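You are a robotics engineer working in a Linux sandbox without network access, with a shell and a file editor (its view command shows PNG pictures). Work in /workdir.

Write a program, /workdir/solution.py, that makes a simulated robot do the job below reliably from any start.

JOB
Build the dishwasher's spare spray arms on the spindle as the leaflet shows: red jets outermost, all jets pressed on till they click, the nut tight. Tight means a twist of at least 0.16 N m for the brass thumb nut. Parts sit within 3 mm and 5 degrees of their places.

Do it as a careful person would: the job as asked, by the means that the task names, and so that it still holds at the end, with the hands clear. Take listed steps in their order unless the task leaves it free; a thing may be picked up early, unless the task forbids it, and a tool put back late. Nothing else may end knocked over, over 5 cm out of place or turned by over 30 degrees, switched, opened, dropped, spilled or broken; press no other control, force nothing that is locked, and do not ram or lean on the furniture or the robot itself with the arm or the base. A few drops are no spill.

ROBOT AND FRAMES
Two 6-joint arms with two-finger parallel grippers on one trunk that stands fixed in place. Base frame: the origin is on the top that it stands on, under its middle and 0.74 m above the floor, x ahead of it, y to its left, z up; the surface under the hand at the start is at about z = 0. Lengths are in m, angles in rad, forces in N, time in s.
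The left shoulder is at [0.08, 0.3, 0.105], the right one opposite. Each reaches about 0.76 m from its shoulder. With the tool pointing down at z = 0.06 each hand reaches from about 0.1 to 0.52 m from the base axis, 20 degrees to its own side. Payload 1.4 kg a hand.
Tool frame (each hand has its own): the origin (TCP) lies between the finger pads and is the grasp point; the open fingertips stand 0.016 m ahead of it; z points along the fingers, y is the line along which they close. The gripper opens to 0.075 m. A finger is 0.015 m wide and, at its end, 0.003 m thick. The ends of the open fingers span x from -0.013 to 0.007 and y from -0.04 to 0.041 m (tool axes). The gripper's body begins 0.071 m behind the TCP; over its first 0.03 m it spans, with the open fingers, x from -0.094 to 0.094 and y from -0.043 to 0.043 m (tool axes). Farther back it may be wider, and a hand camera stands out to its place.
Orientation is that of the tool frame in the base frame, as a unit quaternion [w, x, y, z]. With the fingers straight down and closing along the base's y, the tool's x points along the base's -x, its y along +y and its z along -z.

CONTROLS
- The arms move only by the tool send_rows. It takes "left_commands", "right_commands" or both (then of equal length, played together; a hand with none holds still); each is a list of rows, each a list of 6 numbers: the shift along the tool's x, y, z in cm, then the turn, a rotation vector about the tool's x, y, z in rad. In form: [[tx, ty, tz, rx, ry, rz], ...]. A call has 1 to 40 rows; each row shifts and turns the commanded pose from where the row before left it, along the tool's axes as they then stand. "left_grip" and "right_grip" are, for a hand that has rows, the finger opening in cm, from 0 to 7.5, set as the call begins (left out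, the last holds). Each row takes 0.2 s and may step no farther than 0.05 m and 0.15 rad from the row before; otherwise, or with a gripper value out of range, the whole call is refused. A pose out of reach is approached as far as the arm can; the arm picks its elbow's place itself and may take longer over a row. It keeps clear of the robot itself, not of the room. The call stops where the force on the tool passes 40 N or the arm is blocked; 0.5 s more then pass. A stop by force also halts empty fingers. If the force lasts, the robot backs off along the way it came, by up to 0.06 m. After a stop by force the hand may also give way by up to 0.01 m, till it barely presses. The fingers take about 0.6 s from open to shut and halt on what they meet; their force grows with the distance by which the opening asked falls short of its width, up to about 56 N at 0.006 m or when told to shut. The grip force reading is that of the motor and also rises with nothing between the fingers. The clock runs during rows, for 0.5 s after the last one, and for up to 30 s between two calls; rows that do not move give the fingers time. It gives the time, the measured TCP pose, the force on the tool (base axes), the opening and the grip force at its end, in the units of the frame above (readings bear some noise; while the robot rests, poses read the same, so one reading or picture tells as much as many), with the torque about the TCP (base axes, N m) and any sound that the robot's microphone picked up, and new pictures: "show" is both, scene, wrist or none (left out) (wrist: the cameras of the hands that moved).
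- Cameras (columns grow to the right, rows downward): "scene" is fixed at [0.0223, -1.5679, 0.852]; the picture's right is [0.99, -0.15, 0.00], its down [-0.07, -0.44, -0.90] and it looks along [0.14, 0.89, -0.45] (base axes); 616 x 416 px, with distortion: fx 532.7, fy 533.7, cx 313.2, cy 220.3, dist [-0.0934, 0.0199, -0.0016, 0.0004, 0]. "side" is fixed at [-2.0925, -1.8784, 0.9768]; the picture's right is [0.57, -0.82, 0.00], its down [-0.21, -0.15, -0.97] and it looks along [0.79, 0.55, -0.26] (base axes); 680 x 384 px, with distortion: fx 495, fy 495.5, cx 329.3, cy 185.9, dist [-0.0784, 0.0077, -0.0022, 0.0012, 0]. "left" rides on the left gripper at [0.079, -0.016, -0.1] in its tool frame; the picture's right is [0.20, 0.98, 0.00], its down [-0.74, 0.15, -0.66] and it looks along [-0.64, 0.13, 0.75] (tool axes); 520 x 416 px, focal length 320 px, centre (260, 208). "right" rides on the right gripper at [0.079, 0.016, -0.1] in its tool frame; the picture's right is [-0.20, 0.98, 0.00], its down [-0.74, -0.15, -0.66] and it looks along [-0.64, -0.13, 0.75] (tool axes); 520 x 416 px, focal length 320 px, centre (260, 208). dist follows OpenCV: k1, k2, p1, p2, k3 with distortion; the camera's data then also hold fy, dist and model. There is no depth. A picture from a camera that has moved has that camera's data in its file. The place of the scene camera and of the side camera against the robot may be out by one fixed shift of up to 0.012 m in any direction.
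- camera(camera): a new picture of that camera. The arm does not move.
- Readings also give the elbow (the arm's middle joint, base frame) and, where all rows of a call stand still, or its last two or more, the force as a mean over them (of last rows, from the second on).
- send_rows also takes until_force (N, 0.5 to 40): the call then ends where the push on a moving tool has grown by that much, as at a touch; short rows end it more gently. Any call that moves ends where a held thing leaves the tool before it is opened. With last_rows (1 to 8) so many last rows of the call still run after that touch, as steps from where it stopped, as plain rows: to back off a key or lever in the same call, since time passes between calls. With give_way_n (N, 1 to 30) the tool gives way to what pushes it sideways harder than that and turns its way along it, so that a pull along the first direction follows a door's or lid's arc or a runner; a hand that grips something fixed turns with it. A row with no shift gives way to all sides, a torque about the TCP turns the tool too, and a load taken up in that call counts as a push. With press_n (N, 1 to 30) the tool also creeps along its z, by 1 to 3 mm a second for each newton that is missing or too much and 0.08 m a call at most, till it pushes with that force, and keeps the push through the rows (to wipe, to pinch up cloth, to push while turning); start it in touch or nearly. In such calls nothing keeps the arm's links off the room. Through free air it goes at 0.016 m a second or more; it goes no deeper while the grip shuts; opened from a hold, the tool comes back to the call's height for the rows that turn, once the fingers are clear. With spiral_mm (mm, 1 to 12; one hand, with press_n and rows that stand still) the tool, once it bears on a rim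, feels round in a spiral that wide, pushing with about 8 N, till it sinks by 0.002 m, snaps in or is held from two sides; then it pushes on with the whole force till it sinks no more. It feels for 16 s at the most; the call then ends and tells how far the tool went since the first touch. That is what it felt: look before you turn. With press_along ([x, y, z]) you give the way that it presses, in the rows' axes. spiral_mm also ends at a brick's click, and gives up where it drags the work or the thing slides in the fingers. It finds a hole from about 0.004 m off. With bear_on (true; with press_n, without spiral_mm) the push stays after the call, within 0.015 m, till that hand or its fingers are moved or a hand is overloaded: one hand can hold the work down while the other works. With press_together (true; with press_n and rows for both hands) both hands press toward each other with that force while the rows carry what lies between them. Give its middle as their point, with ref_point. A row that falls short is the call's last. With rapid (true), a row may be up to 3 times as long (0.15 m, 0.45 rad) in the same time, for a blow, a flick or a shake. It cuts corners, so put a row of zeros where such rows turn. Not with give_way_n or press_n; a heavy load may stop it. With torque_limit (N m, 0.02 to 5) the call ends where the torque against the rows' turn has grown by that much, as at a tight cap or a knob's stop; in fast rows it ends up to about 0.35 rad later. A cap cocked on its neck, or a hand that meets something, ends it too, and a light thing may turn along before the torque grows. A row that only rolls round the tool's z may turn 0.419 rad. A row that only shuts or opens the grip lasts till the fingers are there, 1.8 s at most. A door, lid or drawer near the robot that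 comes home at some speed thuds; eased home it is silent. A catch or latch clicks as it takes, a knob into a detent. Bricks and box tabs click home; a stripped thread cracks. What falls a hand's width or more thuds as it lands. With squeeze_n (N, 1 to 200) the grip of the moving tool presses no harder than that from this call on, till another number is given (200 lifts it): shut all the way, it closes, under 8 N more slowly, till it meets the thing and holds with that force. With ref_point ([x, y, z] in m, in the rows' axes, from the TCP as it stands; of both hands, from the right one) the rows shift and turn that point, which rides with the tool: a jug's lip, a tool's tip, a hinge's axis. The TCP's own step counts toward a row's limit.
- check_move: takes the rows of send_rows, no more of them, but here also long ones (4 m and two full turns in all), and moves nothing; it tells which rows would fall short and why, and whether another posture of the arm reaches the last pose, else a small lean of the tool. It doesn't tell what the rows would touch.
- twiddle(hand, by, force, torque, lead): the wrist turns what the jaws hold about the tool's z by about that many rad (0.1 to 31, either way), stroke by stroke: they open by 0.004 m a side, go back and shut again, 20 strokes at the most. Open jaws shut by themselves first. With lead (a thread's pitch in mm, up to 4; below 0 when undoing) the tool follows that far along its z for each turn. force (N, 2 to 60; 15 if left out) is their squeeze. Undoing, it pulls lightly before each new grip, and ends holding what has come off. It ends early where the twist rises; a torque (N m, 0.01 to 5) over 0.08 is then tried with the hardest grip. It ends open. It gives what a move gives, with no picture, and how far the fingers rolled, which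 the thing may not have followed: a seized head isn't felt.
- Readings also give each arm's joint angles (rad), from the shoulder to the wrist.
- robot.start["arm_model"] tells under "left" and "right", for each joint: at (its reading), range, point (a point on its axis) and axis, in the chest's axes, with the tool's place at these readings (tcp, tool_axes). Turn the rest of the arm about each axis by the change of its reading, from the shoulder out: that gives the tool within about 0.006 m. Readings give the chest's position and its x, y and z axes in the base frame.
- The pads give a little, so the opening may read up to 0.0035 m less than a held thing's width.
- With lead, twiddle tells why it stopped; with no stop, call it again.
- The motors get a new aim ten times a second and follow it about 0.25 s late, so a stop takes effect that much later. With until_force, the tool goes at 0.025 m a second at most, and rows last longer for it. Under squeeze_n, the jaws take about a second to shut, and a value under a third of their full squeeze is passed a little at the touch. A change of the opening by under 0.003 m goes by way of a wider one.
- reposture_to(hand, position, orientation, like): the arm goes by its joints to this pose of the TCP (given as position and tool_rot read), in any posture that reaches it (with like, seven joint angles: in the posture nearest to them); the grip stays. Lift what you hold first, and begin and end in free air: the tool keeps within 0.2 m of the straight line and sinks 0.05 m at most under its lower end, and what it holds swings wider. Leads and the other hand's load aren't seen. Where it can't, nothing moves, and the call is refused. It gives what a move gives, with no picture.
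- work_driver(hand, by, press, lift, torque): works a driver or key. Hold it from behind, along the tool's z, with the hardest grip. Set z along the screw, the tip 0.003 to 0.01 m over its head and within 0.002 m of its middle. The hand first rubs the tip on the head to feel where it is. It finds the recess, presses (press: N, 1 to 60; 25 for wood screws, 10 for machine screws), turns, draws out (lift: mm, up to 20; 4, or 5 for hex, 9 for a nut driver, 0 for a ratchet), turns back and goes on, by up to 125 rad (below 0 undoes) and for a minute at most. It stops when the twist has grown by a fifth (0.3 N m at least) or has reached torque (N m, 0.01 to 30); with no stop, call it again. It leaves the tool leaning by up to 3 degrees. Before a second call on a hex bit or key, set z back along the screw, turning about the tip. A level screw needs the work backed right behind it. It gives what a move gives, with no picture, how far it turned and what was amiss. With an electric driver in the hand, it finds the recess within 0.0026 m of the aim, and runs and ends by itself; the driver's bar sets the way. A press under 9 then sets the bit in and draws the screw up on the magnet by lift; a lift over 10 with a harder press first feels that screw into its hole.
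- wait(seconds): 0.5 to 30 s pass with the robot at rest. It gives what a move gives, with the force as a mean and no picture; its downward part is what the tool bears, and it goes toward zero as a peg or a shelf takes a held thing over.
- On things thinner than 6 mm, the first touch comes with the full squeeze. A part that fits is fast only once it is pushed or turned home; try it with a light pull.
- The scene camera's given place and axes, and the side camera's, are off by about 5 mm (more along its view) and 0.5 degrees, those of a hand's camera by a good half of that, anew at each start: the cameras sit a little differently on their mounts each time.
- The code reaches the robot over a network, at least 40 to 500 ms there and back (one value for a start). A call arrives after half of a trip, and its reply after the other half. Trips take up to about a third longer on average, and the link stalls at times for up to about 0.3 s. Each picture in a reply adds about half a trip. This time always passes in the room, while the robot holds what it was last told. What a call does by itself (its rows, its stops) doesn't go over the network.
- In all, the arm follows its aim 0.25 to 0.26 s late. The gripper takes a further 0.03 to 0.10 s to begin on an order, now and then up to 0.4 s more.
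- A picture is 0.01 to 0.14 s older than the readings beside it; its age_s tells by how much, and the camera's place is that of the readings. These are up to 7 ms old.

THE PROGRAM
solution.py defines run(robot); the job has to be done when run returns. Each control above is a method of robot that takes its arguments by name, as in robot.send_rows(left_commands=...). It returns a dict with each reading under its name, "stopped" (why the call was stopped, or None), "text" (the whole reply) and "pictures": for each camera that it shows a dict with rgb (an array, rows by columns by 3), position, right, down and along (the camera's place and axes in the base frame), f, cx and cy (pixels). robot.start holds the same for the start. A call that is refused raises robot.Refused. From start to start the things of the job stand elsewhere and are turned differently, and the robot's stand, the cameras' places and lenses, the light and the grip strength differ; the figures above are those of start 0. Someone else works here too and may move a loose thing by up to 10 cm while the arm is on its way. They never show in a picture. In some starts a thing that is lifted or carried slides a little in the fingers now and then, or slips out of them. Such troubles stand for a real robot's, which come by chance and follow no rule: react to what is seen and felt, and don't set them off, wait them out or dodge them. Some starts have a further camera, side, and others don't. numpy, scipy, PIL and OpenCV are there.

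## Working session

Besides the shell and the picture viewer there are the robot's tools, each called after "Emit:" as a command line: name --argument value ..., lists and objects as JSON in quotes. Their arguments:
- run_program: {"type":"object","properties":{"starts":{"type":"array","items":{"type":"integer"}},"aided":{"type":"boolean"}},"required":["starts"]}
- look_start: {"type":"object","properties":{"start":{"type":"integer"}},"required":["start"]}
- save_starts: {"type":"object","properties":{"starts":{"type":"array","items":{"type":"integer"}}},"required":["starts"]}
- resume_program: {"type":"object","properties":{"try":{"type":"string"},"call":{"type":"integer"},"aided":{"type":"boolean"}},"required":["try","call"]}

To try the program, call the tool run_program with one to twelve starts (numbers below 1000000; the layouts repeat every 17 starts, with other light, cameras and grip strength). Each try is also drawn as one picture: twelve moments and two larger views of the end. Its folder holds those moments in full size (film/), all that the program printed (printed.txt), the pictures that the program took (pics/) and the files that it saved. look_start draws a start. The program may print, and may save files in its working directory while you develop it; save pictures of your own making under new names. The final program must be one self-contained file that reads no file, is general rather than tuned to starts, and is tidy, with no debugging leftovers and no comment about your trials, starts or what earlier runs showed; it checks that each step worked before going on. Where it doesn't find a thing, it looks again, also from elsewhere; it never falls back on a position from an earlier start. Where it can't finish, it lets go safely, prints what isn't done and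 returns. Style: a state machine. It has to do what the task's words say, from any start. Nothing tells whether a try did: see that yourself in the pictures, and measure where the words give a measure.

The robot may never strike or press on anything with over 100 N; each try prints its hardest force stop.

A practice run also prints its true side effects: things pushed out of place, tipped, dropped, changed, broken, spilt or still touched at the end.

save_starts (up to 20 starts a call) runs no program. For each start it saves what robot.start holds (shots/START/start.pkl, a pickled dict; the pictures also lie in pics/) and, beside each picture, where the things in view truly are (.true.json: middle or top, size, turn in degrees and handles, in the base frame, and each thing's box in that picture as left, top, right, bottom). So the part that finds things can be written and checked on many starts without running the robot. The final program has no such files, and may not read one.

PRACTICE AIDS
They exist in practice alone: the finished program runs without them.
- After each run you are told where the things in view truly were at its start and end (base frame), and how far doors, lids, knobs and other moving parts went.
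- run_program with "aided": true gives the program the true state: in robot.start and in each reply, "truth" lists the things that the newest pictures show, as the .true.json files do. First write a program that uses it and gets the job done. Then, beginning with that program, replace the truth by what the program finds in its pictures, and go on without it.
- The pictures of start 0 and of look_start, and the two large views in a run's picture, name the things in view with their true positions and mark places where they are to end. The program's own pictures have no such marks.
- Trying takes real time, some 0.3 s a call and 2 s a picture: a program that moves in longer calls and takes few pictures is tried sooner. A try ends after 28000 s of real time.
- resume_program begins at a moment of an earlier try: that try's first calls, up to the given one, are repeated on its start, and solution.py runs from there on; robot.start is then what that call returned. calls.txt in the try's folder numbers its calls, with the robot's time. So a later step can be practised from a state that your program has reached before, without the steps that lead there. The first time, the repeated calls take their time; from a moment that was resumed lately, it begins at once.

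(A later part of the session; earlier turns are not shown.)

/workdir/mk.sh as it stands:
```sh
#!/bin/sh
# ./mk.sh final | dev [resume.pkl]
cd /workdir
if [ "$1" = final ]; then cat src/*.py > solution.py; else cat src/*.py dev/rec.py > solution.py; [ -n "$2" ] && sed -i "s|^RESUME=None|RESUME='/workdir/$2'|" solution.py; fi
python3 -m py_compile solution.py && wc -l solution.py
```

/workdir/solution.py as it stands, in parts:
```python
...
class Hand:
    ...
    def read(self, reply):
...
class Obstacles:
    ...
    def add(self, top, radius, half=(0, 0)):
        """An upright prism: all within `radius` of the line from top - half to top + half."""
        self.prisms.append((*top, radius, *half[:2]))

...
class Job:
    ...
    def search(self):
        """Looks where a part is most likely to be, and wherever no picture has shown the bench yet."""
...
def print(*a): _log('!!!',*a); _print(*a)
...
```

```bash
cd /workdir; sed -n 372,420p runs/040_start110/log.txt | cut -c1-220; echo; sed -n 452,500p runs/040_start41/log.txt | cut -c1-220
```

```text
      regrip #550 z 101.7 [-0.5 -0.1 -0.2] twist before [0.02, 0.23, 0.14] w 0.0302
      regrip #552 z 101.4 [ 0.8  0.8 -0.4] twist before [0.21, 0.16, 0.09] w 0.0301
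      regrip #554 z 101.1 [-0.1 -1.1  0.6] twist before [0.12, 0.13, 0.1] w 0.0305
      regrip #556 z 100.8 [ 0.1  0.3 -0.8] twist before [0.01, 0.21, 0.12] w 0.0306
      regrip #558 z 100.5 [-0.4  0.7  0.1] twist before [-0.01, 0.24, 0.13] w 0.0307
      regrip #560 z 100.1 [-0.4  0.1 -0.4] twist before [0.0, 0.21, 0.11] w 0.0303
      regrip #562 z 99.8 [ 0.2 -1.   0.5] twist before [0.13, 0.14, 0.1] w 0.0307
      regrip #564 z 99.5 [ 1.1 -0.6 -0.3] twist before [0.03, 0.23, 0.11] w 0.0306
      regrip #566 z 99.2 [-0.1  0.1 -0.4] twist before [0.07, 0.16, 0.11] w 0.0304
      regrip #568 z 98.9 [-0.1  0.9 -0.8] twist before [0.17, 0.13, 0.12] w 0.0302
      regrip #570 z 98.6 [-0.  -0.4 -0.1] twist before [0.1, 0.18, 0.1] w 0.0304
      regrip #572 z 98.6 [-0.1 -0.8  0.8] twist before [0.1, 0.18, 0.13] w 0.0305
      regrip #574 z 98.6 [0.3 0.  0.2] twist before [0.03, 0.14, 0.11] w 0.0302
      regrip #576 z 98.6 [-0.3  0.3 -0.5] twist before [0.12, 0.15, 0.24] w 0.0305
      #577 HEARD None STOP stopped in row 20 (right hand): the held thing left the tool; the commanded pose is now the measured one
!!! stopped: stopped in row 20 (right hand): the held thing left the tool; the commanded pose is now the measured one
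#577 t=1538 cpu=122 RECOVER
#579 t=1542 cpu=122 CHECK_STACK
      look #580 spindle [(array([0.1, 0. ]), 0.66)] arms [('thin', 0.1, [(-179.0, 0)]), ('wide', 90.2, [(-90.0, 0)])] new []
#580 t=1542 cpu=122 CHOOSE
#580 t=1542 cpu=122 REACH_NUT
      settle #583 z 140 miss [-1.3 -0.1  1.2] sag [ 1.  1.  3. -7.  3.  4.]
      settle #586 z 120 miss [-0.3 -0.9 -1.7] sag [-4. -3. -4.  3.  1.  1.]
#586 t=1563 cpu=122 TIGHTEN
      regrip #587 z 98.6 [-1.5  2.4  2. ] twist before [0.05, -0.06, 0.0] w 0.0453
#591 t=1573 cpu=122 CHECK_STACK
      look #592 spindle [(array([-0.3, -0.6]), 0.62)] arms [('thin', 1.5, [(-179.0, 0)]), ('wide', 89.7, [(-90.0, 0)])] new []
#592 t=1573 cpu=123 CHOOSE
#592 t=1573 cpu=123 INSPECT
#592 t=1573 cpu=123 TURN_ARM
      settle #595 z 131 miss [ 0.3  1.1 -1.1] sag [ 0. -5.  2. -0.  5.  4.]
      look #596 spindle [(array([-0.5, -0.4]), 0.61)] arms [('thin', 0.8, [(-179.0, 0)]), ('wide', 89.4, [(-90.0, 0)])] new []
      settle #598 z 101 miss [-0.4  0.4 -0.1] sag [-3. -2. -5.  2.  4.  0.]
      settle #600 z 101 miss [-0.1 -0.2  1.2] sag [-3.  1. -5.  1.  4.  2.]
      look #604 spindle [(array([-0.1,  0.3]), 0.63)] arms [('thin', 0.4, [(-180.0, 0)]), ('wide', 89.6, [(-90.0, 0)])] new []
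#604 t=1603 cpu=123 CHOOSE
#604 t=1603 cpu=123 INSPECT
!!! done

      regrip #645 z 100.8 [ 0.3 -0.8 -0.1] twist before [-0.01, 0.19, 0.16] w 0.0303
      regrip #647 z 100.4 [ 0.5 -0.2  0.3] twist before [0.02, 0.22, 0.14] w 0.0303
      regrip #649 z 100.1 [ 0.7 -0.9 -0.4] twist before [0.02, 0.12, 0.12] w 0.0304
      regrip #651 z 99.8 [-0.9  0.  -0.3] twist before [0.02, 0.18, 0.12] w 0.0302
      regrip #653 z 99.5 [-0.9  0.6 -0.7] twist before [0.01, 0.26, 0.16] w 0.0305
      regrip #655 z 99.2 [-0.3  0.5  0.7] twist before [-0.04, 0.24, 0.13] w 0.0305
      regrip #657 z 98.9 [ 0.5 -1.4  0.9] twist before [-0.02, 0.23, 0.14] w 0.0303
      regrip #659 z 98.9 [ 0.7  0.3 -0.4] twist before [0.02, 0.19, 0.1] w 0.0305
      regrip #661 z 98.9 [-0.3 -0.5  0. ] twist before [0.0, 0.2, 0.12] w 0.0303
      regrip #663 z 98.9 [ 0.   0.6 -0.1] twist before [-0.04, 0.08, 0.23] w 0.03
      #664 HEARD None STOP stopped in row 19 (left hand): the held thing left the tool; the commanded pose is now the measured one
!!! stopped: stopped in row 19 (left hand): the held thing left the tool; the commanded pose is now the measured one
#664 t=1936 cpu=155 RECOVER
#666 t=1941 cpu=155 CHECK_STACK
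      look #667 spindle [(array([-0.8,  1. ]), 0.65)] arms [('thin', 0.5, [(-179.0, 0)]), ('wide', 270.8, [(-89.0, 0)])] new []
#667 t=1941 cpu=156 CHOOSE
#667 t=1941 cpu=156 REACH_NUT
      settle #671 z 141 miss [-0.2  0.5 -1.3] sag [-0. -9. -5. -0. -6. -7.]
      settle #673 z 121 miss [-0.4 -0.6 -0.1] sag [ 0. -8. -6.  3. -7.  0.]
#673 t=1963 cpu=156 TIGHTEN
      regrip #674 z 98.9 [1.5 2.  0.4] twist before [-0.05, 0.0, 0.01] w 0.0445
#678 t=1973 cpu=156 CHECK_STACK
      look #679 spindle [(array([-1. , -0.2]), 0.67)] arms [('thin', 2.0, [(-179.0, 0)]), ('wide', 271.5, [(-89.0, 0)])] new []
#679 t=1973 cpu=156 CHOOSE
#679 t=1973 cpu=156 INSPECT
#679 t=1973 cpu=156 TURN_ARM
      settle #683 z 131 miss [ 0.4 -0.7 -0.4] sag [-6. -8. -1. -1. -8. -9.]
      look #684 spindle [(array([-1.5, -0.5]), 0.63)] arms [('thin', 1.2, [(-179.0, 0)]), ('wide', 271.5, [(-89.0, 0)])] new []
      settle #685 z 101 miss [ 0.2  0.1 -0.8] sag [ -5. -10.  -1.  -1.  -8.  -9.]
      settle #687 z 101 miss [ 0.1 -0.2  0.5] sag [ -5. -10.   1.  -2.  -7.  -6.]
      look #691 spindle [(array([-1.3, -0.1]), 0.56)] arms [('thin', -0.1, [(180.0, 0)]), ('wide', 271.4, [(-89.0, 0)])] new []
#691 t=2004 cpu=157 CHOOSE
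#691 t=2004 cpu=157 INSPECT
#691 t=2004 cpu=157 TURN_ARM
      settle #696 z 93 miss [0.  0.2 1.9] sag [-3. -2.  5. -5. -3. -4.]
      look #697 spindle [] arms [('wide', 271.3, [(-89.0, 0)])] new []
      settle #698 z 63 miss [ 0.4 -1.3  1.8] sag [-1.  4.  1. -3. -5. -4.]
      settle #702 z 63 miss [-0.  -0.4 -2.5] sag [  3. -12.  -7.   5.   1.   4.]
      look #706 spindle [] arms [('thin', -1.3, [(179.0, 0)]), ('wide', 269.7, [(-90.0, 0)])] new []
#706 t=2049 cpu=159 CHOOSE
#706 t=2049 cpu=159 INSPECT
#706 t=2049 cpu=159 TURN_ARM
      settle #711 z 131 miss [-1.9  1.1 -1.8] sag [-0. -3. -4. -2.  4.  4.]
      look #712 spindle [(array([-0.8,  1. ]), 0.62)] arms [('thin', -1.7, [(179.0, 0)]), ('wide', 269.8, [(-90.0, 0)])] new []
      settle #713 z 101 miss [ 0.3 -0.9 -0.6] sag [ 0. -6. -2. -2.  6.  2.]
      settle #715 z 101 miss [-0.6 -0.2  1.1] sag [-2. -5. -1. -3.  5.  2.]
      look #719 spindle [(array([-1.7, -0.5]), 0.58)] arms [('thin', -0.1, [(180.0, 0)]), ('wide', 269.7, [(-90.0, 0)])] new []
#719 t=2087 cpu=160 CHOOSE
#719 t=2087 cpu=160 INSPECT
```

```bash
cd /workdir; ./mk.sh final; python3 - <<'E'
import ast,re,collections
src=open('solution.py').read()
t=ast.parse(src)
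names=collections.Counter(re.findall(r'[A-Za-z_]\w*',src))
defs=set()
for n in ast.walk(t):
    if isinstance(n,(ast.FunctionDef,ast.ClassDef)): defs.add(n.name)
    if isinstance(n,ast.ImportFrom): defs|={a.name for a in n.names}
    if isinstance(n,ast.Assign):
        for g in n.targets:
            for m in ast.walk(g):
                if isinstance(m,ast.Name): defs.add(m.id)
                if isinstance(m,ast.Attribute): defs.add(m.attr)
print([d for d in defs if names[d]<2])
print(max(len(l) for l in src.splitlines()))
print([l for l in src.splitlines() if re.search(r'truth|open\(|pickle|debug|trial|start \d|TODO',l)])
E
```

```text
2317 solution.py
[]
128
['    trials = np.stack(np.meshgrid(steps, steps, np.arange(-3, 4)), -1).reshape(-1, 3)', '    index = np.rint(2 * (trials @ gains.T + width)).astype(int).clip(0, len(offsets) - 1)', '    shift = trials[votes[np.arange(len(points)), index].sum(1).argmax()].astype(float)']
```

Emit:
run_program --starts '[113,114,115,116,117,118,119,120,121,122,123,124]'

```text
start 113: the program ran to its end; ended at 1700 s after 597 calls; force stops 0; side effects: none; picture: runs/041_start113/film.png
truly, at the start (base frame, m): slide ring middle [0.448, -0.124, 0.008], turned 106.0 degrees; wide wash arm middle [0.185, -0.117, 0.016], turned -163.0 degrees; spacer bush middle [0.344, -0.315, 0.011], turned 48.0 degrees; thin rinse arm middle [0.185, -0.482, 0.012], turned 62.0 degrees; brass thumb nut middle [0.495, -0.526, 0.011], turned -77.0 degrees; wash jet middle [0.391, -0.157, 0.011], turned 94.0 degrees; wash jet middle [0.387, 0.088, 0.01], turned 71.0 degrees; wash jet middle [0.456, -0.285, 0.011], turned 154.0 degrees; drive jet middle [0.472, -0.186, 0.011], turned 29.0 degrees; drive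 jet middle [0.336, 0.031, 0.011], turned -120.0 degrees; rinse jet middle [0.265, -0.313, 0.011], turned 177.0 degrees; rinse jet middle [0.306, -0.566, 0.011], turned -9.0 degrees; rinse jet middle [0.379, -0.445, 0.011], turned 68.0 degrees; rinse jet middle [0.395, -0.368, 0.011], turned -52.0 degrees; top rail middle [0.369, 0.295, 0.009], turned 0.0 degrees; top rail middle [0.369, 0.243, 0.009], turned 0.0 degrees
truly, at the end (base frame, m): slide ring middle [0.389, -0.26, 0.034], turned 97.0 degrees; wide wash arm middle [0.389, -0.26, 0.051], turned -90.0 degrees; spacer bush middle [0.389, -0.26, 0.072], turned 45.0 degrees; thin rinse arm middle [0.389, -0.26, 0.09], turned 180.0 degrees; brass thumb nut middle [0.389, -0.26, 0.107], turned -17.0 degrees; wash jet middle [0.389, -0.315, 0.064], turned -86.0 degrees; wash jet middle [0.389, -0.353, 0.064], turned -73.0 degrees; wash jet middle [0.389, -0.205, 0.064], turned -79.0 degrees; drive jet middle [0.389, -0.391, 0.064], turned -69.0 degrees; drive jet middle [0.389, -0.129, 0.064], turned -75.0 degrees; rinse jet middle [0.277, -0.259, 0.101], turned -129.0 degrees; rinse jet middle [0.501, -0.26, 0.101], turned 34.0 degrees; rinse jet middle [0.451, -0.26, 0.101], turned 72.0 degrees; rinse jet middle [0.327, -0.259, 0.101], turned -64.0 degrees; shot glass rack middle [0.369, 0.47, 0.033], turned -90.0 degrees; long divider middle [0.369, 0.645, 0.03], turned 0.0 degrees
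done

start 114: the program ran to its end; ended at 1979 s after 631 calls; force stops 0; side effects: none; picture: runs/041_start114/film.png
truly, at the start (base frame, m): slide ring middle [0.377, 0.481, 0.008], turned 108.0 degrees; wide wash arm middle [0.165, 0.165, 0.013], turned -83.0 degrees; spacer bush middle [0.498, -0.026, 0.011], turned -81.0 degrees; thin rinse arm middle [0.438, -0.054, 0.013], turned 88.0 degrees; brass thumb nut middle [0.337, 0.215, 0.011], turned 66.0 degrees; wash jet middle [0.387, 0.263, 0.011], turned -7.0 degrees; wash jet middle [0.322, 0.162, 0.011], turned 134.0 degrees; wash jet middle [0.368, 0.06, 0.011], turned -118.0 degrees; wash jet middle [0.424, 0.368, 0.011], turned -4.0 degrees; drive jet middle [0.485, 0.4, 0.011], turned 146.0 degrees; drive jet middle [0.484, 0.32, 0.011], turned 166.0 degrees; rinse jet middle [0.29, -0.011, 0.011], turned 67.0 degrees; rinse jet middle [0.346, -0.029, 0.011], turned 136.0 degrees; rinse jet middle [0.459, 0.174, 0.011], turned -114.0 degrees; rubber bumper middle [0.369, -0.475, 0.016], turned -90.0 degrees; spray face middle [0.269, -0.47, 0.008], turned -90.0 degrees
truly, at the end (base frame, m): slide ring middle [0.389, 0.14, 0.034], turned -4.0 degrees; wide wash arm middle [0.389, 0.14, 0.051], turned -90.0 degrees; spacer bush middle [0.389, 0.14, 0.072], turned -44.0 degrees; thin rinse arm middle [0.389, 0.14, 0.09], turned -180.0 degrees; brass thumb nut middle [0.389, 0.14, 0.107], turned 97.0 degrees; wash jet middle [0.389, 0.085, 0.064], turned -116.0 degrees; wash jet middle [0.389, 0.047, 0.064], turned 74.0 degrees; wash jet middle [0.388, 0.233, 0.064], turned -97.0 degrees; wash jet middle [0.388, 0.195, 0.064], turned -115.0 degrees; drive jet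 middle [0.388, 0.271, 0.064], turned 39.0 degrees; drive jet middle [0.39, 0.009, 0.064], turned 103.0 degrees; rinse jet middle [0.451, 0.14, 0.101], turned 104.0 degrees; rinse jet middle [0.327, 0.14, 0.101], turned -171.0 degrees; rinse jet middle [0.501, 0.14, 0.101], turned -16.0 degrees; rinse jet middle [0.277, 0.139, 0.101], turned -123.0 degrees; face gasket middle [0.179, -0.475, 0.014], turned -90.0 degrees
the slide ring isn't where it was
the slide ring isn't where it was
the slide ring has shifted in the fingers
done

start 115: the program ran to its end; ended at 1793 s after 647 calls; force stops 0; side effects: none; picture: runs/041_start115/film.png
truly, at the start (base frame, m): slide ring middle [0.367, 0.334, 0.008], turned 62.0 degrees; wide wash arm middle [0.13, 0.115, 0.015], turned 3.0 degrees; spacer bush middle [0.187, -0.23, 0.011], turned -31.0 degrees; thin rinse arm middle [0.152, -0.087, 0.013], turned 2.0 degrees; brass thumb nut middle [0.255, -0.023, 0.011], turned -176.0 degrees; wash jet middle [0.41, 0.087, 0.011], turned -128.0 degrees; wash jet middle [0.497, 0.27, 0.008], turned 132.0 degrees; wash jet middle [0.408, 0.268, 0.011], turned -126.0 degrees; drive jet middle [0.313, 0.053, 0.011], turned 101.0 degrees; rinse jet middle [0.371, -0.077, 0.011], turned 130.0 degrees; rinse jet middle [0.478, -0.274, 0.009], turned 28.0 degrees; rinse jet middle [0.314, -0.234, 0.011], turned 106.0 degrees; rinse jet middle [0.101, -0.137, 0.008], turned 109.0 degrees; rack tag middle [0.424, 0.403, 0.02], turned -90.0 degrees; push pin middle [0.359, 0.435, 0.024], turned -90.0 degrees; rack tag middle [0.424, 0.445, 0.02], turned -90.0 degrees
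truly, at the end (base frame, m): wide wash arm middle [0.339, -0.01, 0.051], turned 90.0 degrees; spacer bush middle [0.339, -0.01, 0.072], turned 0.0 degrees; thin rinse arm middle [0.339, -0.01, 0.09], turned 1.0 degrees; brass thumb nut middle [0.339, -0.01, 0.107], turned 117.0 degrees; wash jet middle [0.339, -0.065, 0.064], turned 139.0 degrees; wash jet middle [0.339, 0.083, 0.064], turned -32.0 degrees; wash jet middle [0.339, -0.103, 0.064], turned 167.0 degrees; drive jet middle [0.339, -0.141, 0.064], turned 110.0 degrees; drive jet middle [0.339, 0.121, 0.064], turned -18.0 degrees; rinse jet middle [0.451, -0.008, 0.101], turned 95.0 degrees; rinse jet middle [0.227, -0.012, 0.101], turned 169.0 degrees; rinse jet middle [0.401, -0.009, 0.101], turned 76.0 degrees; rinse jet middle [0.277, -0.011, 0.101], turned 79.0 degrees; push pin middle [0.209, 0.435, 0.024], turned -90.0 degrees; push pin middle [0.259, 0.435, 0.024], turned -90.0 degrees; push pin middle [0.309, 0.435, 0.024], turned -90.0 degrees
done

start 116: the program ran to its end; ended at 1636 s after 554 calls; force stops 0; side effects: none; picture: runs/041_start116/film.png
truly, at the start (base frame, m): slide ring middle [0.418, -0.002, 0.008], turned 135.0 degrees; wide wash arm middle [0.236, 0.106, 0.016], turned 2.0 degrees; spacer bush middle [0.151, -0.15, 0.008], turned 16.0 degrees; thin rinse arm middle [0.367, -0.121, 0.013], turned -176.0 degrees; brass thumb nut middle [0.334, -0.218, 0.011], turned -57.0 degrees; wash jet middle [0.356, 0.012, 0.011], turned 21.0 degrees; wash jet middle [0.23, -0.182, 0.011], turned -24.0 degrees; wash jet middle [0.197, 0.208, 0.008], turned 173.0 degrees; wash jet middle [0.423, 0.227, 0.011], turned 139.0 degrees; drive jet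 middle [0.272, 0.194, 0.011], turned 169.0 degrees; drive jet middle [0.314, 0.028, 0.011], turned -82.0 degrees; rinse jet middle [0.547, -0.295, 0.008], turned 107.0 degrees; rinse jet middle [0.264, -0.252, 0.011], turned -45.0 degrees; rinse jet middle [0.504, -0.205, 0.011], turned 104.0 degrees; rinse jet middle [0.504, -0.43, 0.008], turned 103.0 degrees; push pin middle [0.409, 0.385, 0.024], turned -90.0 degrees
truly, at the end (base frame, m): slide ring middle [0.389, -0.06, 0.034], turned 119.0 degrees; wide wash arm middle [0.389, -0.06, 0.051], turned 90.0 degrees; spacer bush middle [0.389, -0.06, 0.072], turned 33.0 degrees; thin rinse arm middle [0.389, -0.06, 0.09], turned -180.0 degrees; brass thumb nut middle [0.389, -0.06, 0.107], turned -4.0 degrees; wash jet middle [0.39, -0.005, 0.064], turned -69.0 degrees; wash jet middle [0.389, -0.153, 0.064], turned 68.0 degrees; wash jet middle [0.389, -0.115, 0.064], turned -171.0 degrees; wash jet middle [0.39, 0.033, 0.064], turned 57.0 degrees; drive jet middle [0.39, 0.071, 0.064], turned 104.0 degrees; drive jet middle [0.389, -0.191, 0.064], turned -63.0 degrees; rinse jet middle [0.501, -0.059, 0.101], turned 63.0 degrees; rinse jet middle [0.277, -0.061, 0.101], turned -38.0 degrees; rinse jet middle [0.451, -0.06, 0.101], turned 71.0 degrees; rinse jet middle [0.327, -0.06, 0.101], turned 117.0 degrees; push pin middle [0.259, 0.385, 0.024], turned -90.0 degrees
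done

start 117: the program ran to its end; ended at 1699 s after 608 calls; force stops 0; side effects: none; picture: runs/041_start117/film.png
truly, at the start (base frame, m): slide ring middle [0.378, 0.195, 0.008], turned 144.0 degrees; wide wash arm middle [0.177, 0.202, 0.016], turned -77.0 degrees; spacer bush middle [0.209, 0.01, 0.011], turned 6.0 degrees; thin rinse arm middle [0.127, -0.134, 0.012], turned -21.0 degrees; brass thumb nut middle [0.388, -0.244, 0.011], turned -33.0 degrees; wash jet middle [0.374, 0.386, 0.011], turned -14.0 degrees; wash jet middle [0.489, 0.337, 0.008], turned -23.0 degrees; drive jet middle [0.377, 0.25, 0.011], turned -115.0 degrees; drive jet middle [0.356, 0.432, 0.011], turned 11.0 degrees; rack tag middle [0.424, 0.503, 0.02], turned -90.0 degrees; rubber bumper middle [0.319, -0.525, 0.016], turned -90.0 degrees; rack tag middle [0.424, 0.545, 0.02], turned -90.0 degrees; spray arm set leaflet middle [0.586, 0.09, 0.133], turned -90.0 degrees; spray face middle [0.219, -0.52, 0.008], turned -90.0 degrees; top rail middle [0.319, 0.593, 0.009], turned 0.0 degrees; face gasket middle [0.129, -0.525, 0.014], turned -90.0 degrees
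truly, at the end (base frame, m): slide ring middle [0.339, 0.09, 0.034], turned 172.0 degrees; wide wash arm middle [0.339, 0.09, 0.051], turned -90.0 degrees; spacer bush middle [0.339, 0.09, 0.072], turned 28.0 degrees; thin rinse arm middle [0.339, 0.09, 0.09], turned 0.0 degrees; brass thumb nut middle [0.339, 0.09, 0.107], turned 64.0 degrees; wash jet middle [0.339, -0.003, 0.064], turned 43.0 degrees; rinse jet middle [0.401, 0.09, 0.101], turned 45.0 degrees; rinse jet middle [0.451, 0.09, 0.101], turned -53.0 degrees; spray face middle [0.219, -0.52, 0.008], turned -90.0 degrees; face gasket middle [0.129, -0.525, 0.014], turned -90.0 degrees; rubber bumper middle [0.319, -0.525, 0.016], turned -90.0 degrees; top rail middle [0.319, 0.593, 0.009], turned 0.0 degrees; top rail middle [0.319, 0.645, 0.009], turned 0.0 degrees; rack tag middle [0.424, 0.503, 0.02], turned -90.0 degrees; rack tag middle [0.424, 0.545, 0.02], turned -90.0 degrees; shot glass rack middle [0.319, 0.82, 0.033], turned -90.0 degrees
the fingers didn't get the yellow rinse jet
the wide wash arm isn't where it was
the blue wash jet isn't where it was
done

start 118: the program ran to its end; ended at 1586 s after 578 calls; force stops 0; side effects: none; picture: runs/041_start118/film.png
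truly, at the start (base frame, m): slide ring middle [0.455, 0.02, 0.008], turned -131.0 degrees; wide wash arm middle [0.161, 0.242, 0.013], turned 97.0 degrees; spacer bush middle [0.337, -0.216, 0.011], turned -140.0 degrees; thin rinse arm middle [0.183, -0.151, 0.01], turned -87.0 degrees; brass thumb nut middle [0.284, -0.035, 0.011], turned 156.0 degrees; wash jet middle [0.419, 0.23, 0.011], turned -150.0 degrees; wash jet middle [0.442, 0.079, 0.011], turned 38.0 degrees; wash jet middle [0.278, 0.103, 0.011], turned 6.0 degrees; wash jet middle [0.237, 0.276, 0.011], turned 150.0 degrees; drive jet middle [0.281, 0.191, 0.011], turned -130.0 degrees; drive jet middle [0.434, -0.042, 0.011], turned 73.0 degrees; rinse jet middle [0.328, -0.032, 0.011], turned 2.0 degrees; rinse jet middle [0.478, -0.166, 0.011], turned 170.0 degrees; rinse jet middle [0.307, -0.11, 0.011], turned 103.0 degrees; rinse jet middle [0.387, -0.051, 0.011], turned 19.0 degrees; rack tag middle [0.474, 0.453, 0.02], turned -90.0 degrees
truly, at the end (base frame, m): wide wash arm middle [0.389, 0.04, 0.051], turned 90.0 degrees; spacer bush middle [0.389, 0.04, 0.072], turned -125.0 degrees; thin rinse arm middle [0.389, 0.04, 0.09], turned 0.0 degrees; brass thumb nut middle [0.389, 0.04, 0.107], turned -128.0 degrees; wash jet middle [0.389, -0.015, 0.064], turned 159.0 degrees; wash jet middle [0.389, 0.133, 0.064], turned -90.0 degrees; wash jet middle [0.389, -0.053, 0.064], turned 28.0 degrees; wash jet middle [0.389, 0.095, 0.064], turned 21.0 degrees; drive jet middle [0.39, 0.171, 0.064], turned -145.0 degrees; drive jet middle [0.388, -0.091, 0.064], turned 178.0 degrees; rinse jet middle [0.451, 0.04, 0.101], turned 5.0 degrees; rinse jet middle [0.277, 0.04, 0.101],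 turned 165.0 degrees; rinse jet middle [0.501, 0.039, 0.101], turned 145.0 degrees; rinse jet middle [0.327, 0.04, 0.101], turned 109.0 degrees; push pin middle [0.259, 0.485, 0.024], turned -90.0 degrees; push pin middle [0.309, 0.485, 0.024], turned -90.0 degrees
done

start 119: the program ran to its end; ended at 1859 s after 639 calls; force stops 0; side effects: none; picture: runs/041_start119/film.png
truly, at the start (base frame, m): slide ring middle [0.399, 0.206, 0.008], turned -128.0 degrees; wide wash arm middle [0.215, 0.001, 0.016], turned 159.0 degrees; spacer bush middle [0.489, -0.436, 0.008], turned 86.0 degrees; thin rinse arm middle [0.17, -0.227, 0.013], turned -94.0 degrees; brass thumb nut middle [0.356, -0.238, 0.011], turned 13.0 degrees; wash jet middle [0.301, 0.184, 0.011], turned 164.0 degrees; wash jet middle [0.439, 0.008, 0.011], turned -169.0 degrees; wash jet middle [0.406, 0.092, 0.011], turned -116.0 degrees; wash jet middle [0.426, -0.176, 0.011], turned 172.0 degrees; drive jet middle [0.472, 0.143, 0.011], turned 143.0 degrees; drive jet middle [0.421, -0.125, 0.011], turned -151.0 degrees; rinse jet middle [0.299, -0.452, 0.011], turned 18.0 degrees; rinse jet middle [0.431, -0.079, 0.011], turned 98.0 degrees; rinse jet middle [0.331, -0.417, 0.011], turned 180.0 degrees; rinse jet middle [0.282, -0.39, 0.011], turned -10.0 degrees; rack tag middle [0.424, 0.303, 0.02], turned -90.0 degrees
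truly, at the end (base frame, m): wide wash arm middle [0.339, -0.11, 0.051], turned 90.0 degrees; thin rinse arm middle [0.339, -0.11, 0.09], turned 178.0 degrees; brass thumb nut middle [0.339, -0.11, 0.107], turned 65.0 degrees; wash jet middle [0.339, -0.055, 0.064], turned 94.0 degrees; wash jet middle [0.339, -0.165, 0.064], turned 178.0 degrees; wash jet middle [0.339, -0.017, 0.064], turned -154.0 degrees; wash jet middle [0.339, -0.203, 0.064], turned -70.0 degrees; drive jet middle [0.339, 0.021, 0.064], turned -20.0 degrees; drive jet middle [0.339, -0.241, 0.064], turned -111.0 degrees; rinse jet middle [0.277, -0.108, 0.101], turned 71.0 degrees; rinse jet middle [0.401, -0.112, 0.101], turned 165.0 degrees; rinse jet middle [0.227, -0.107, 0.101], turned 157.0 degrees; rinse jet middle [0.451, -0.113, 0.101], turned 35.0 degrees; push pin middle [0.209, 0.335, 0.024], turned -90.0 degrees; push pin middle [0.259, 0.335, 0.024], turned -90.0 degrees; top rail middle [0.319, 0.445, 0.009], turned 0.0 degrees
the blue wash jet isn't where it was
done

start 120: the program ran to its end; ended at 1594 s after 583 calls; force stops 0; side effects: none; picture: runs/041_start120/film.png
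truly, at the start (base frame, m): slide ring middle [0.35, -0.193, 0.008], turned 31.0 degrees; wide wash arm middle [0.197, -0.044, 0.016], turned 119.0 degrees; spacer bush middle [0.502, -0.186, 0.011], turned -18.0 degrees; thin rinse arm middle [0.181, -0.409, 0.012], turned -102.0 degrees; brass thumb nut middle [0.361, -0.512, 0.011], turned -32.0 degrees; wash jet middle [0.329, 0.062, 0.011], turned -154.0 degrees; wash jet middle [0.32, -0.247, 0.011], turned 25.0 degrees; wash jet middle [0.403, -0.12, 0.011], turned 174.0 degrees; rinse jet middle [0.279, -0.361, 0.011], turned 45.0 degrees; rinse jet middle [0.405, -0.388, 0.011], turned -57.0 degrees; rinse jet middle [0.489, -0.278, 0.011], turned 124.0 degrees; rinse jet middle [0.259, -0.593, 0.011], turned -22.0 degrees; top rail middle [0.369, 0.295, 0.009], turned 0.0 degrees; top rail middle [0.369, 0.243, 0.009], turned 0.0 degrees; push pin middle [0.409, 0.185, 0.024], turned -90.0 degrees; push pin middle [0.359, 0.185, 0.024], turned -90.0 degrees
truly, at the end (base frame, m): slide ring middle [0.389, -0.26, 0.034], turned -52.0 degrees; wide wash arm middle [0.389, -0.26, 0.051], turned 91.0 degrees; spacer bush middle [0.389, -0.26, 0.072], turned -70.0 degrees; thin rinse arm middle [0.389, -0.26, 0.09], turned 0.0 degrees; brass thumb nut middle [0.389, -0.26, 0.107], turned 51.0 degrees; wash jet middle [0.39, -0.353, 0.064], turned -118.0 degrees; wash jet middle [0.39, -0.315, 0.064], turned -104.0 degrees; wash jet middle [0.388, -0.167, 0.064], turned -45.0 degrees; drive jet middle [0.39, -0.391, 0.064], turned -109.0 degrees; rinse jet middle [0.501, -0.26, 0.101], turned 75.0 degrees; rinse jet middle [0.327, -0.26, 0.101], turned 46.0 degrees; rinse jet middle [0.277, -0.26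, 0.101], turned 31.0 degrees; shot glass rack middle [0.369, 0.47, 0.033], turned -90.0 degrees; top rail middle [0.369, 0.295, 0.009], turned 0.0 degrees; long divider middle [0.369, 0.645, 0.03], turned 0.0 degrees; long divider middle [0.369, 0.681, 0.03], turned 0.0 degrees
the blue wash jet isn't where it was
done

start 121: the program ran to its end; ended at 1921 s after 643 calls; force stops 0; side effects: none; picture: runs/041_start121/film.png
truly, at the start (base frame, m): slide ring middle [0.374, 0.252, 0.008], turned -118.0 degrees; wide wash arm middle [0.445, 0.428, 0.016], turned 173.0 degrees; spacer bush middle [0.433, -0.227, 0.011], turned -17.0 degrees; thin rinse arm middle [0.201, -0.09, 0.012], turned 96.0 degrees; brass thumb nut middle [0.327, -0.233, 0.011], turned 11.0 degrees; wash jet middle [0.401, 0.196, 0.011], turned -42.0 degrees; wash jet middle [0.361, 0.14, 0.011], turned 42.0 degrees; wash jet middle [0.308, 0.05, 0.011], turned 54.0 degrees; wash jet middle [0.446, 0.109, 0.011], turned 113.0 degrees; drive jet middle [0.346, 0.196, 0.011], turned -116.0 degrees; drive jet middle [0.44, 0.152, 0.011], turned 49.0 degrees; rinse jet middle [0.463, -0.269, 0.008], turned 4.0 degrees; rinse jet middle [0.248, 0.081, 0.011], turned 99.0 degrees; rinse jet middle [0.512, 0.105, 0.011], turned 124.0 degrees; rack tag middle [0.474, 0.503, 0.02], turned -90.0 degrees; rubber bumper middle [0.369, -0.525, 0.016], turned -90.0 degrees
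truly, at the end (base frame, m): slide ring middle [0.389, 0.09, 0.034], turned -119.0 degrees; wide wash arm middle [0.389, 0.09, 0.051], turned 89.0 degrees; spacer bush middle [0.389, 0.09, 0.072], turned 58.0 degrees; thin rinse arm middle [0.389, 0.09, 0.09], turned 179.0 degrees; brass thumb nut middle [0.389, 0.09, 0.107], turned 93.0 degrees; wash jet middle [0.39, 0.145, 0.064], turned -105.0 degrees; wash jet middle [0.388, -0.003, 0.064], turned 20.0 degrees; wash jet middle [0.389, 0.035, 0.064], turned 24.0 degrees; wash jet middle [0.39, 0.183, 0.064], turned 0.0 degrees; drive jet middle [0.388, -0.041, 0.064], turned 156.0 degrees; drive jet middle [0.39, 0.221, 0.064], turned -48.0 degrees; rinse jet middle [0.327, 0.091, 0.101], turned -149.0 degrees; rinse jet middle [0.277, 0.091, 0.101], turned 25.0 degrees; rinse jet middle [0.451, 0.09, 0.101], turned 164.0 degrees; rinse jet middle [0.501, 0.089, 0.101], turned 157.0 degrees; face gasket middle [0.179, -0.525, 0.014], turned -90.0 degrees
done

start 122: the program ran to its end; ended at 1693 s after 604 calls; force stops 0; side effects: none; picture: runs/041_start122/film.png
truly, at the start (base frame, m): slide ring middle [0.439, 0.276, 0.008], turned -148.0 degrees; wide wash arm middle [0.248, 0.124, 0.016], turned 97.0 degrees; spacer bush middle [0.368, -0.24, 0.011], turned -87.0 degrees; thin rinse arm middle [0.408, -0.423, 0.01], turned 3.0 degrees; brass thumb nut middle [0.3, -0.169, 0.011], turned 55.0 degrees; wash jet middle [0.369, 0.266, 0.011], turned 86.0 degrees; drive jet middle [0.468, 0.207, 0.011], turned 15.0 degrees; rack tag middle [0.424, 0.353, 0.02], turned -90.0 degrees; push pin middle [0.359, 0.385, 0.024], turned -90.0 degrees; rack tag middle [0.424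, 0.395, 0.02], turned -90.0 degrees; top rail middle [0.319, 0.443, 0.009], turned 0.0 degrees; top rail middle [0.319, 0.495, 0.009], turned 0.0 degrees; spray arm set leaflet middle [0.586, -0.06, 0.133], turned -90.0 degrees; shot glass rack middle [0.319, 0.67, 0.033], turned -90.0 degrees; rubber bumper middle [0.319, -0.675, 0.016], turned -90.0 degrees; shot glass rack leaflet middle [0.586, 0.67, 0.133], turned -90.0 degrees
truly, at the end (base frame, m): slide ring middle [0.339, -0.06, 0.034], turned 160.0 degrees; wide wash arm middle [0.339, -0.06, 0.051], turned 90.0 degrees; spacer bush middle [0.339, -0.06, 0.072], turned 19.0 degrees; thin rinse arm middle [0.339, -0.06, 0.09], turned 0.0 degrees; brass thumb nut middle [0.339, -0.06, 0.107], turned 130.0 degrees; wash jet middle [0.34, -0.153, 0.064], turned -32.0 degrees; drive jet middle [0.34, -0.191, 0.064], turned 74.0 degrees; top rail middle [0.319, 0.443, 0.009], turned 0.0 degrees; top rail middle [0.319, 0.495, 0.009], turned 0.0 degrees; spray face middle [0.219, -0.67, 0.008], turned -90.0 degrees; face gasket middle [0.129, -0.675, 0.014], turned -90.0 degrees; rack tag middle [0.424, 0.395, 0.02], turned -90.0 degrees; shot glass rack middle [0.319, 0.67, 0.033], turned -90.0 degrees; rubber bumper middle [0.319, -0.675, 0.016], turned -90.0 degrees; rack tag middle [0.424, 0.353, 0.02], turned -90.0 degrees; long divider middle [0.319, 0.845, 0.03], turned 0.0 degrees
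the red drive jet isn't where it was
the spacer bush isn't where it was
done

start 123: the program ran to its end; ended at 2046 s after 684 calls; force stops 0; side effects: none; picture: runs/041_start123/film.png
truly, at the start (base frame, m): slide ring middle [0.331, 0.377, 0.008], turned -8.0 degrees; wide wash arm middle [0.257, 0.211, 0.016], turned -89.0 degrees; spacer bush middle [0.281, -0.046, 0.011], turned -75.0 degrees; thin rinse arm middle [0.209, -0.202, 0.013], turned -179.0 degrees; brass thumb nut middle [0.424, -0.134, 0.011], turned -92.0 degrees; wash jet middle [0.376, 0.096, 0.011], turned 116.0 degrees; wash jet middle [0.346, -0.011, 0.011], turned -49.0 degrees; wash jet middle [0.304, 0.03, 0.011], turned 176.0 degrees; wash jet middle [0.415, 0.367, 0.011], turned 32.0 degrees; drive jet middle [0.417, 0.229, 0.011], turned -61.0 degrees; rinse jet middle [0.336, -0.26, 0.011], turned 174.0 degrees; rinse jet middle [0.38, -0.075, 0.011], turned 167.0 degrees; rack tag middle [0.474, 0.453, 0.02], turned -90.0 degrees; push pin middle [0.409, 0.485, 0.024], turned -90.0 degrees; push pin middle [0.359, 0.485, 0.024], turned -90.0 degrees; push pin middle [0.309, 0.485, 0.024], turned -90.0 degrees
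truly, at the end (base frame, m): wide wash arm middle [0.389, 0.04, 0.051], turned -90.0 degrees; spacer bush middle [0.389, 0.04, 0.072], turned -121.0 degrees; thin rinse arm middle [0.389, 0.04, 0.09], turned 0.0 degrees; brass thumb nut middle [0.389, 0.04, 0.107], turned -129.0 degrees; wash jet middle [0.389, -0.053, 0.064], turned 146.0 degrees; wash jet middle [0.389, 0.133, 0.064], turned 19.0 degrees; wash jet middle [0.389, -0.015, 0.064], turned -161.0 degrees; wash jet middle [0.389, 0.095, 0.064], turned -97.0 degrees; drive jet middle [0.389, 0.171, 0.064], turned 157.0 degrees; drive jet middle [0.389, -0.091, 0.064], turned 101.0 degrees; rinse jet middle [0.451, 0.04, 0.101], turned 66.0 degrees; rinse jet middle [0.277, 0.04, 0.101], turned -180.0 degrees; rinse jet middle [0.501, 0.039, 0.101], turned 58.0 degrees; rinse jet middle [0.327, 0.04, 0.101], turned -73.0 degrees; push pin middle [0.309, 0.485, 0.024], turned -90.0 degrees; face gasket middle [0.179, -0.575, 0.014], turned -90.0 degrees
the blue wash jet isn't where it was
the thin rinse arm doesn't slide down
the thin rinse arm has shifted in the fingers
the thin rinse arm isn't where it was
done

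start 124: the program ran to its end; ended at 1736 s after 601 calls; force stops 0; side effects: none; picture: runs/041_start124/film.png
truly, at the start (base frame, m): slide ring middle [0.215, 0.15, 0.008], turned 71.0 degrees; wide wash arm middle [0.335, 0.284, 0.016], turned -176.0 degrees; spacer bush middle [0.489, -0.037, 0.011], turned 107.0 degrees; thin rinse arm middle [0.23, -0.111, 0.013], turned -101.0 degrees; brass thumb nut middle [0.302, -0.294, 0.011], turned 164.0 degrees; wash jet middle [0.342, 0.085, 0.011], turned -20.0 degrees; wash jet middle [0.462, -0.195, 0.011], turned 81.0 degrees; wash jet middle [0.347, 0.136, 0.011], turned 1.0 degrees; wash jet middle [0.38, -0.005, 0.011], turned -73.0 degrees; drive jet middle [0.433, 0.088, 0.011], turned -47.0 degrees; drive jet middle [0.299, 0.064, 0.011], turned 124.0 degrees; rinse jet middle [0.34, -0.034, 0.011], turned -139.0 degrees; rinse jet middle [0.349, -0.108, 0.011], turned 117.0 degrees; rinse jet middle [0.315, -0.178, 0.011], turned -33.0 degrees; rinse jet middle [0.317, -0.426, 0.008], turned 29.0 degrees; push pin middle [0.409, 0.385, 0.024], turned -90.0 degrees
truly, at the end (base frame, m): slide ring middle [0.389, -0.06, 0.034], turned 34.0 degrees; wide wash arm middle [0.389, -0.06, 0.051], turned 91.0 degrees; spacer bush middle [0.389, -0.06, 0.072], turned 59.0 degrees; thin rinse arm middle [0.389, -0.06, 0.09], turned 180.0 degrees; brass thumb nut middle [0.389, -0.06, 0.107], turned -106.0 degrees; wash jet middle [0.388, -0.005, 0.064], turned -102.0 degrees; wash jet middle [0.391, -0.153, 0.064], turned 169.0 degrees; wash jet middle [0.387, 0.033, 0.064], turned -29.0 degrees; wash jet middle [0.39, -0.115, 0.064], turned 23.0 degrees; drive jet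 middle [0.387, 0.071, 0.064], turned -165.0 degrees; drive jet middle [0.391, -0.191, 0.064], turned 133.0 degrees; rinse jet middle [0.451, -0.06, 0.101], turned -167.0 degrees; rinse jet middle [0.327, -0.06, 0.101], turned 18.0 degrees; rinse jet middle [0.501, -0.061, 0.101], turned -41.0 degrees; rinse jet middle [0.277, -0.059, 0.101], turned 57.0 degrees; push pin middle [0.259, 0.385, 0.024], turned -90.0 degrees
the red drive jet isn't where it was
done
```

View /workdir/runs/041_start117/film.png

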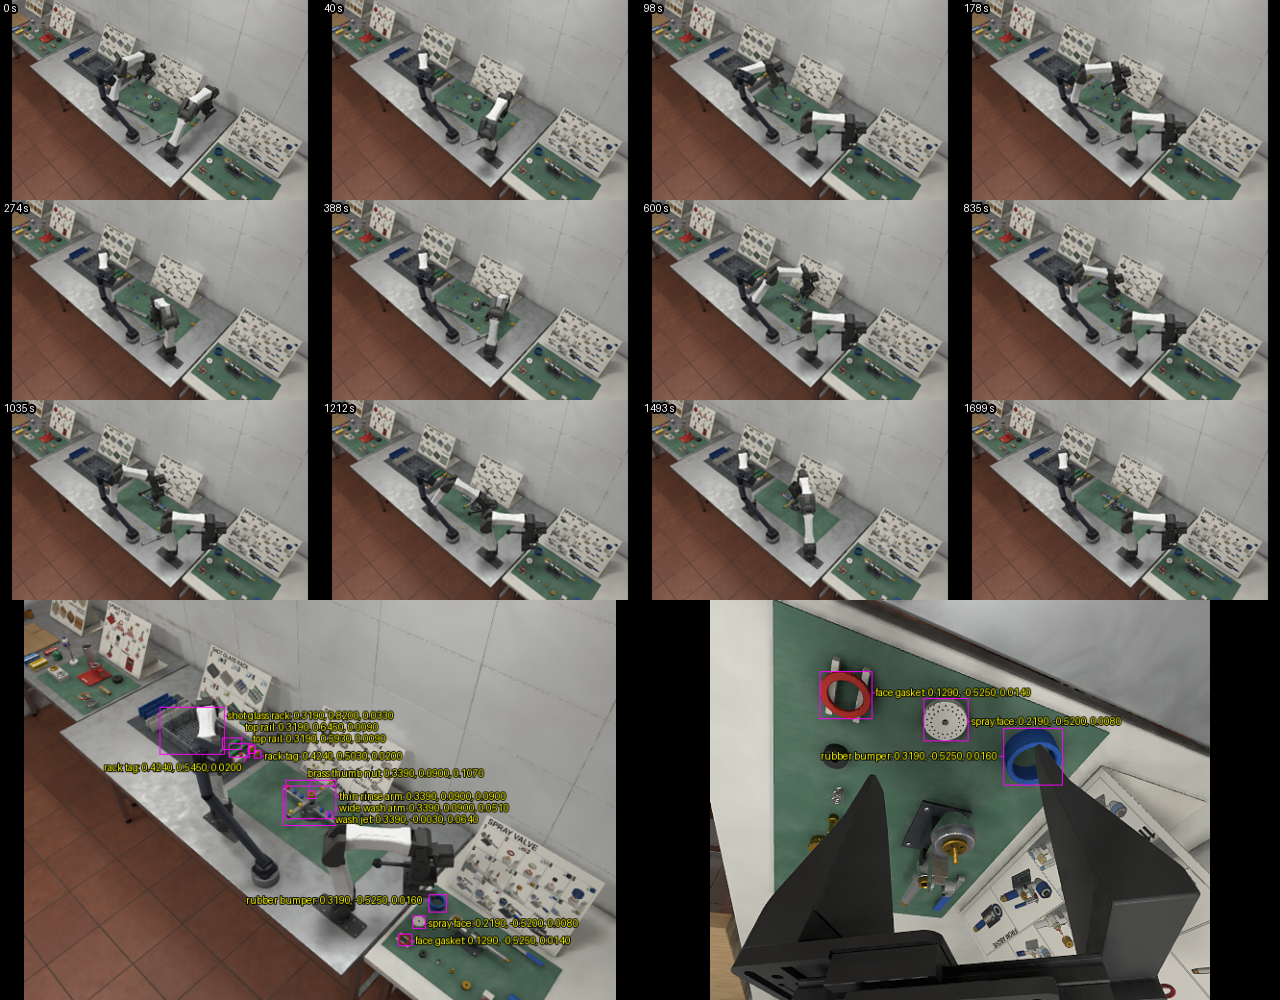

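```bash
cd /workdir; ls runs/041_start117 runs/041_start117/film; ls runs/041_start117/pics | tail -8; cp -r src bak/src_041
```

```text
runs/041_start117:
calls.txt
film
film.png
pics
printed.txt
solution.py

runs/041_start117/film:
00_0s.png
01_40s.png
02_98s.png
03_178s.png
04_274s.png
05_388s.png
06_600s.png
07_835s.png
08_1035s.png
09_1212s.png
10_1493s.png
11_1699s.png
594_right.json
594_right.png
600_right.json
600_right.png
662_right.json
662_right.png
665_right.json
665_right.png
```

```bash
cd /workdir; python3 - <<'E'
import glob,os
from PIL import Image,ImageDraw
def last(s,n):
    f=sorted(glob.glob(f'runs/041_start{s}/pics/*.png'),key=lambda p:int(os.path.basename(p).split('_')[0]))
    return f[-n:]
W=Image.new('RGB',(520*4,416*3))
for r,s in enumerate((117,120,122)):
    for c,p in enumerate(last(s,4)):
        im=Image.open(p).convert('RGB').rotate(180);ImageDraw.Draw(im).text((5,5),f'{s} '+os.path.basename(p),fill='yellow')
        W.paste(im,(c*520,r*416))
W.save('/tmp/m.png')
E
```

```text
(no output)
```

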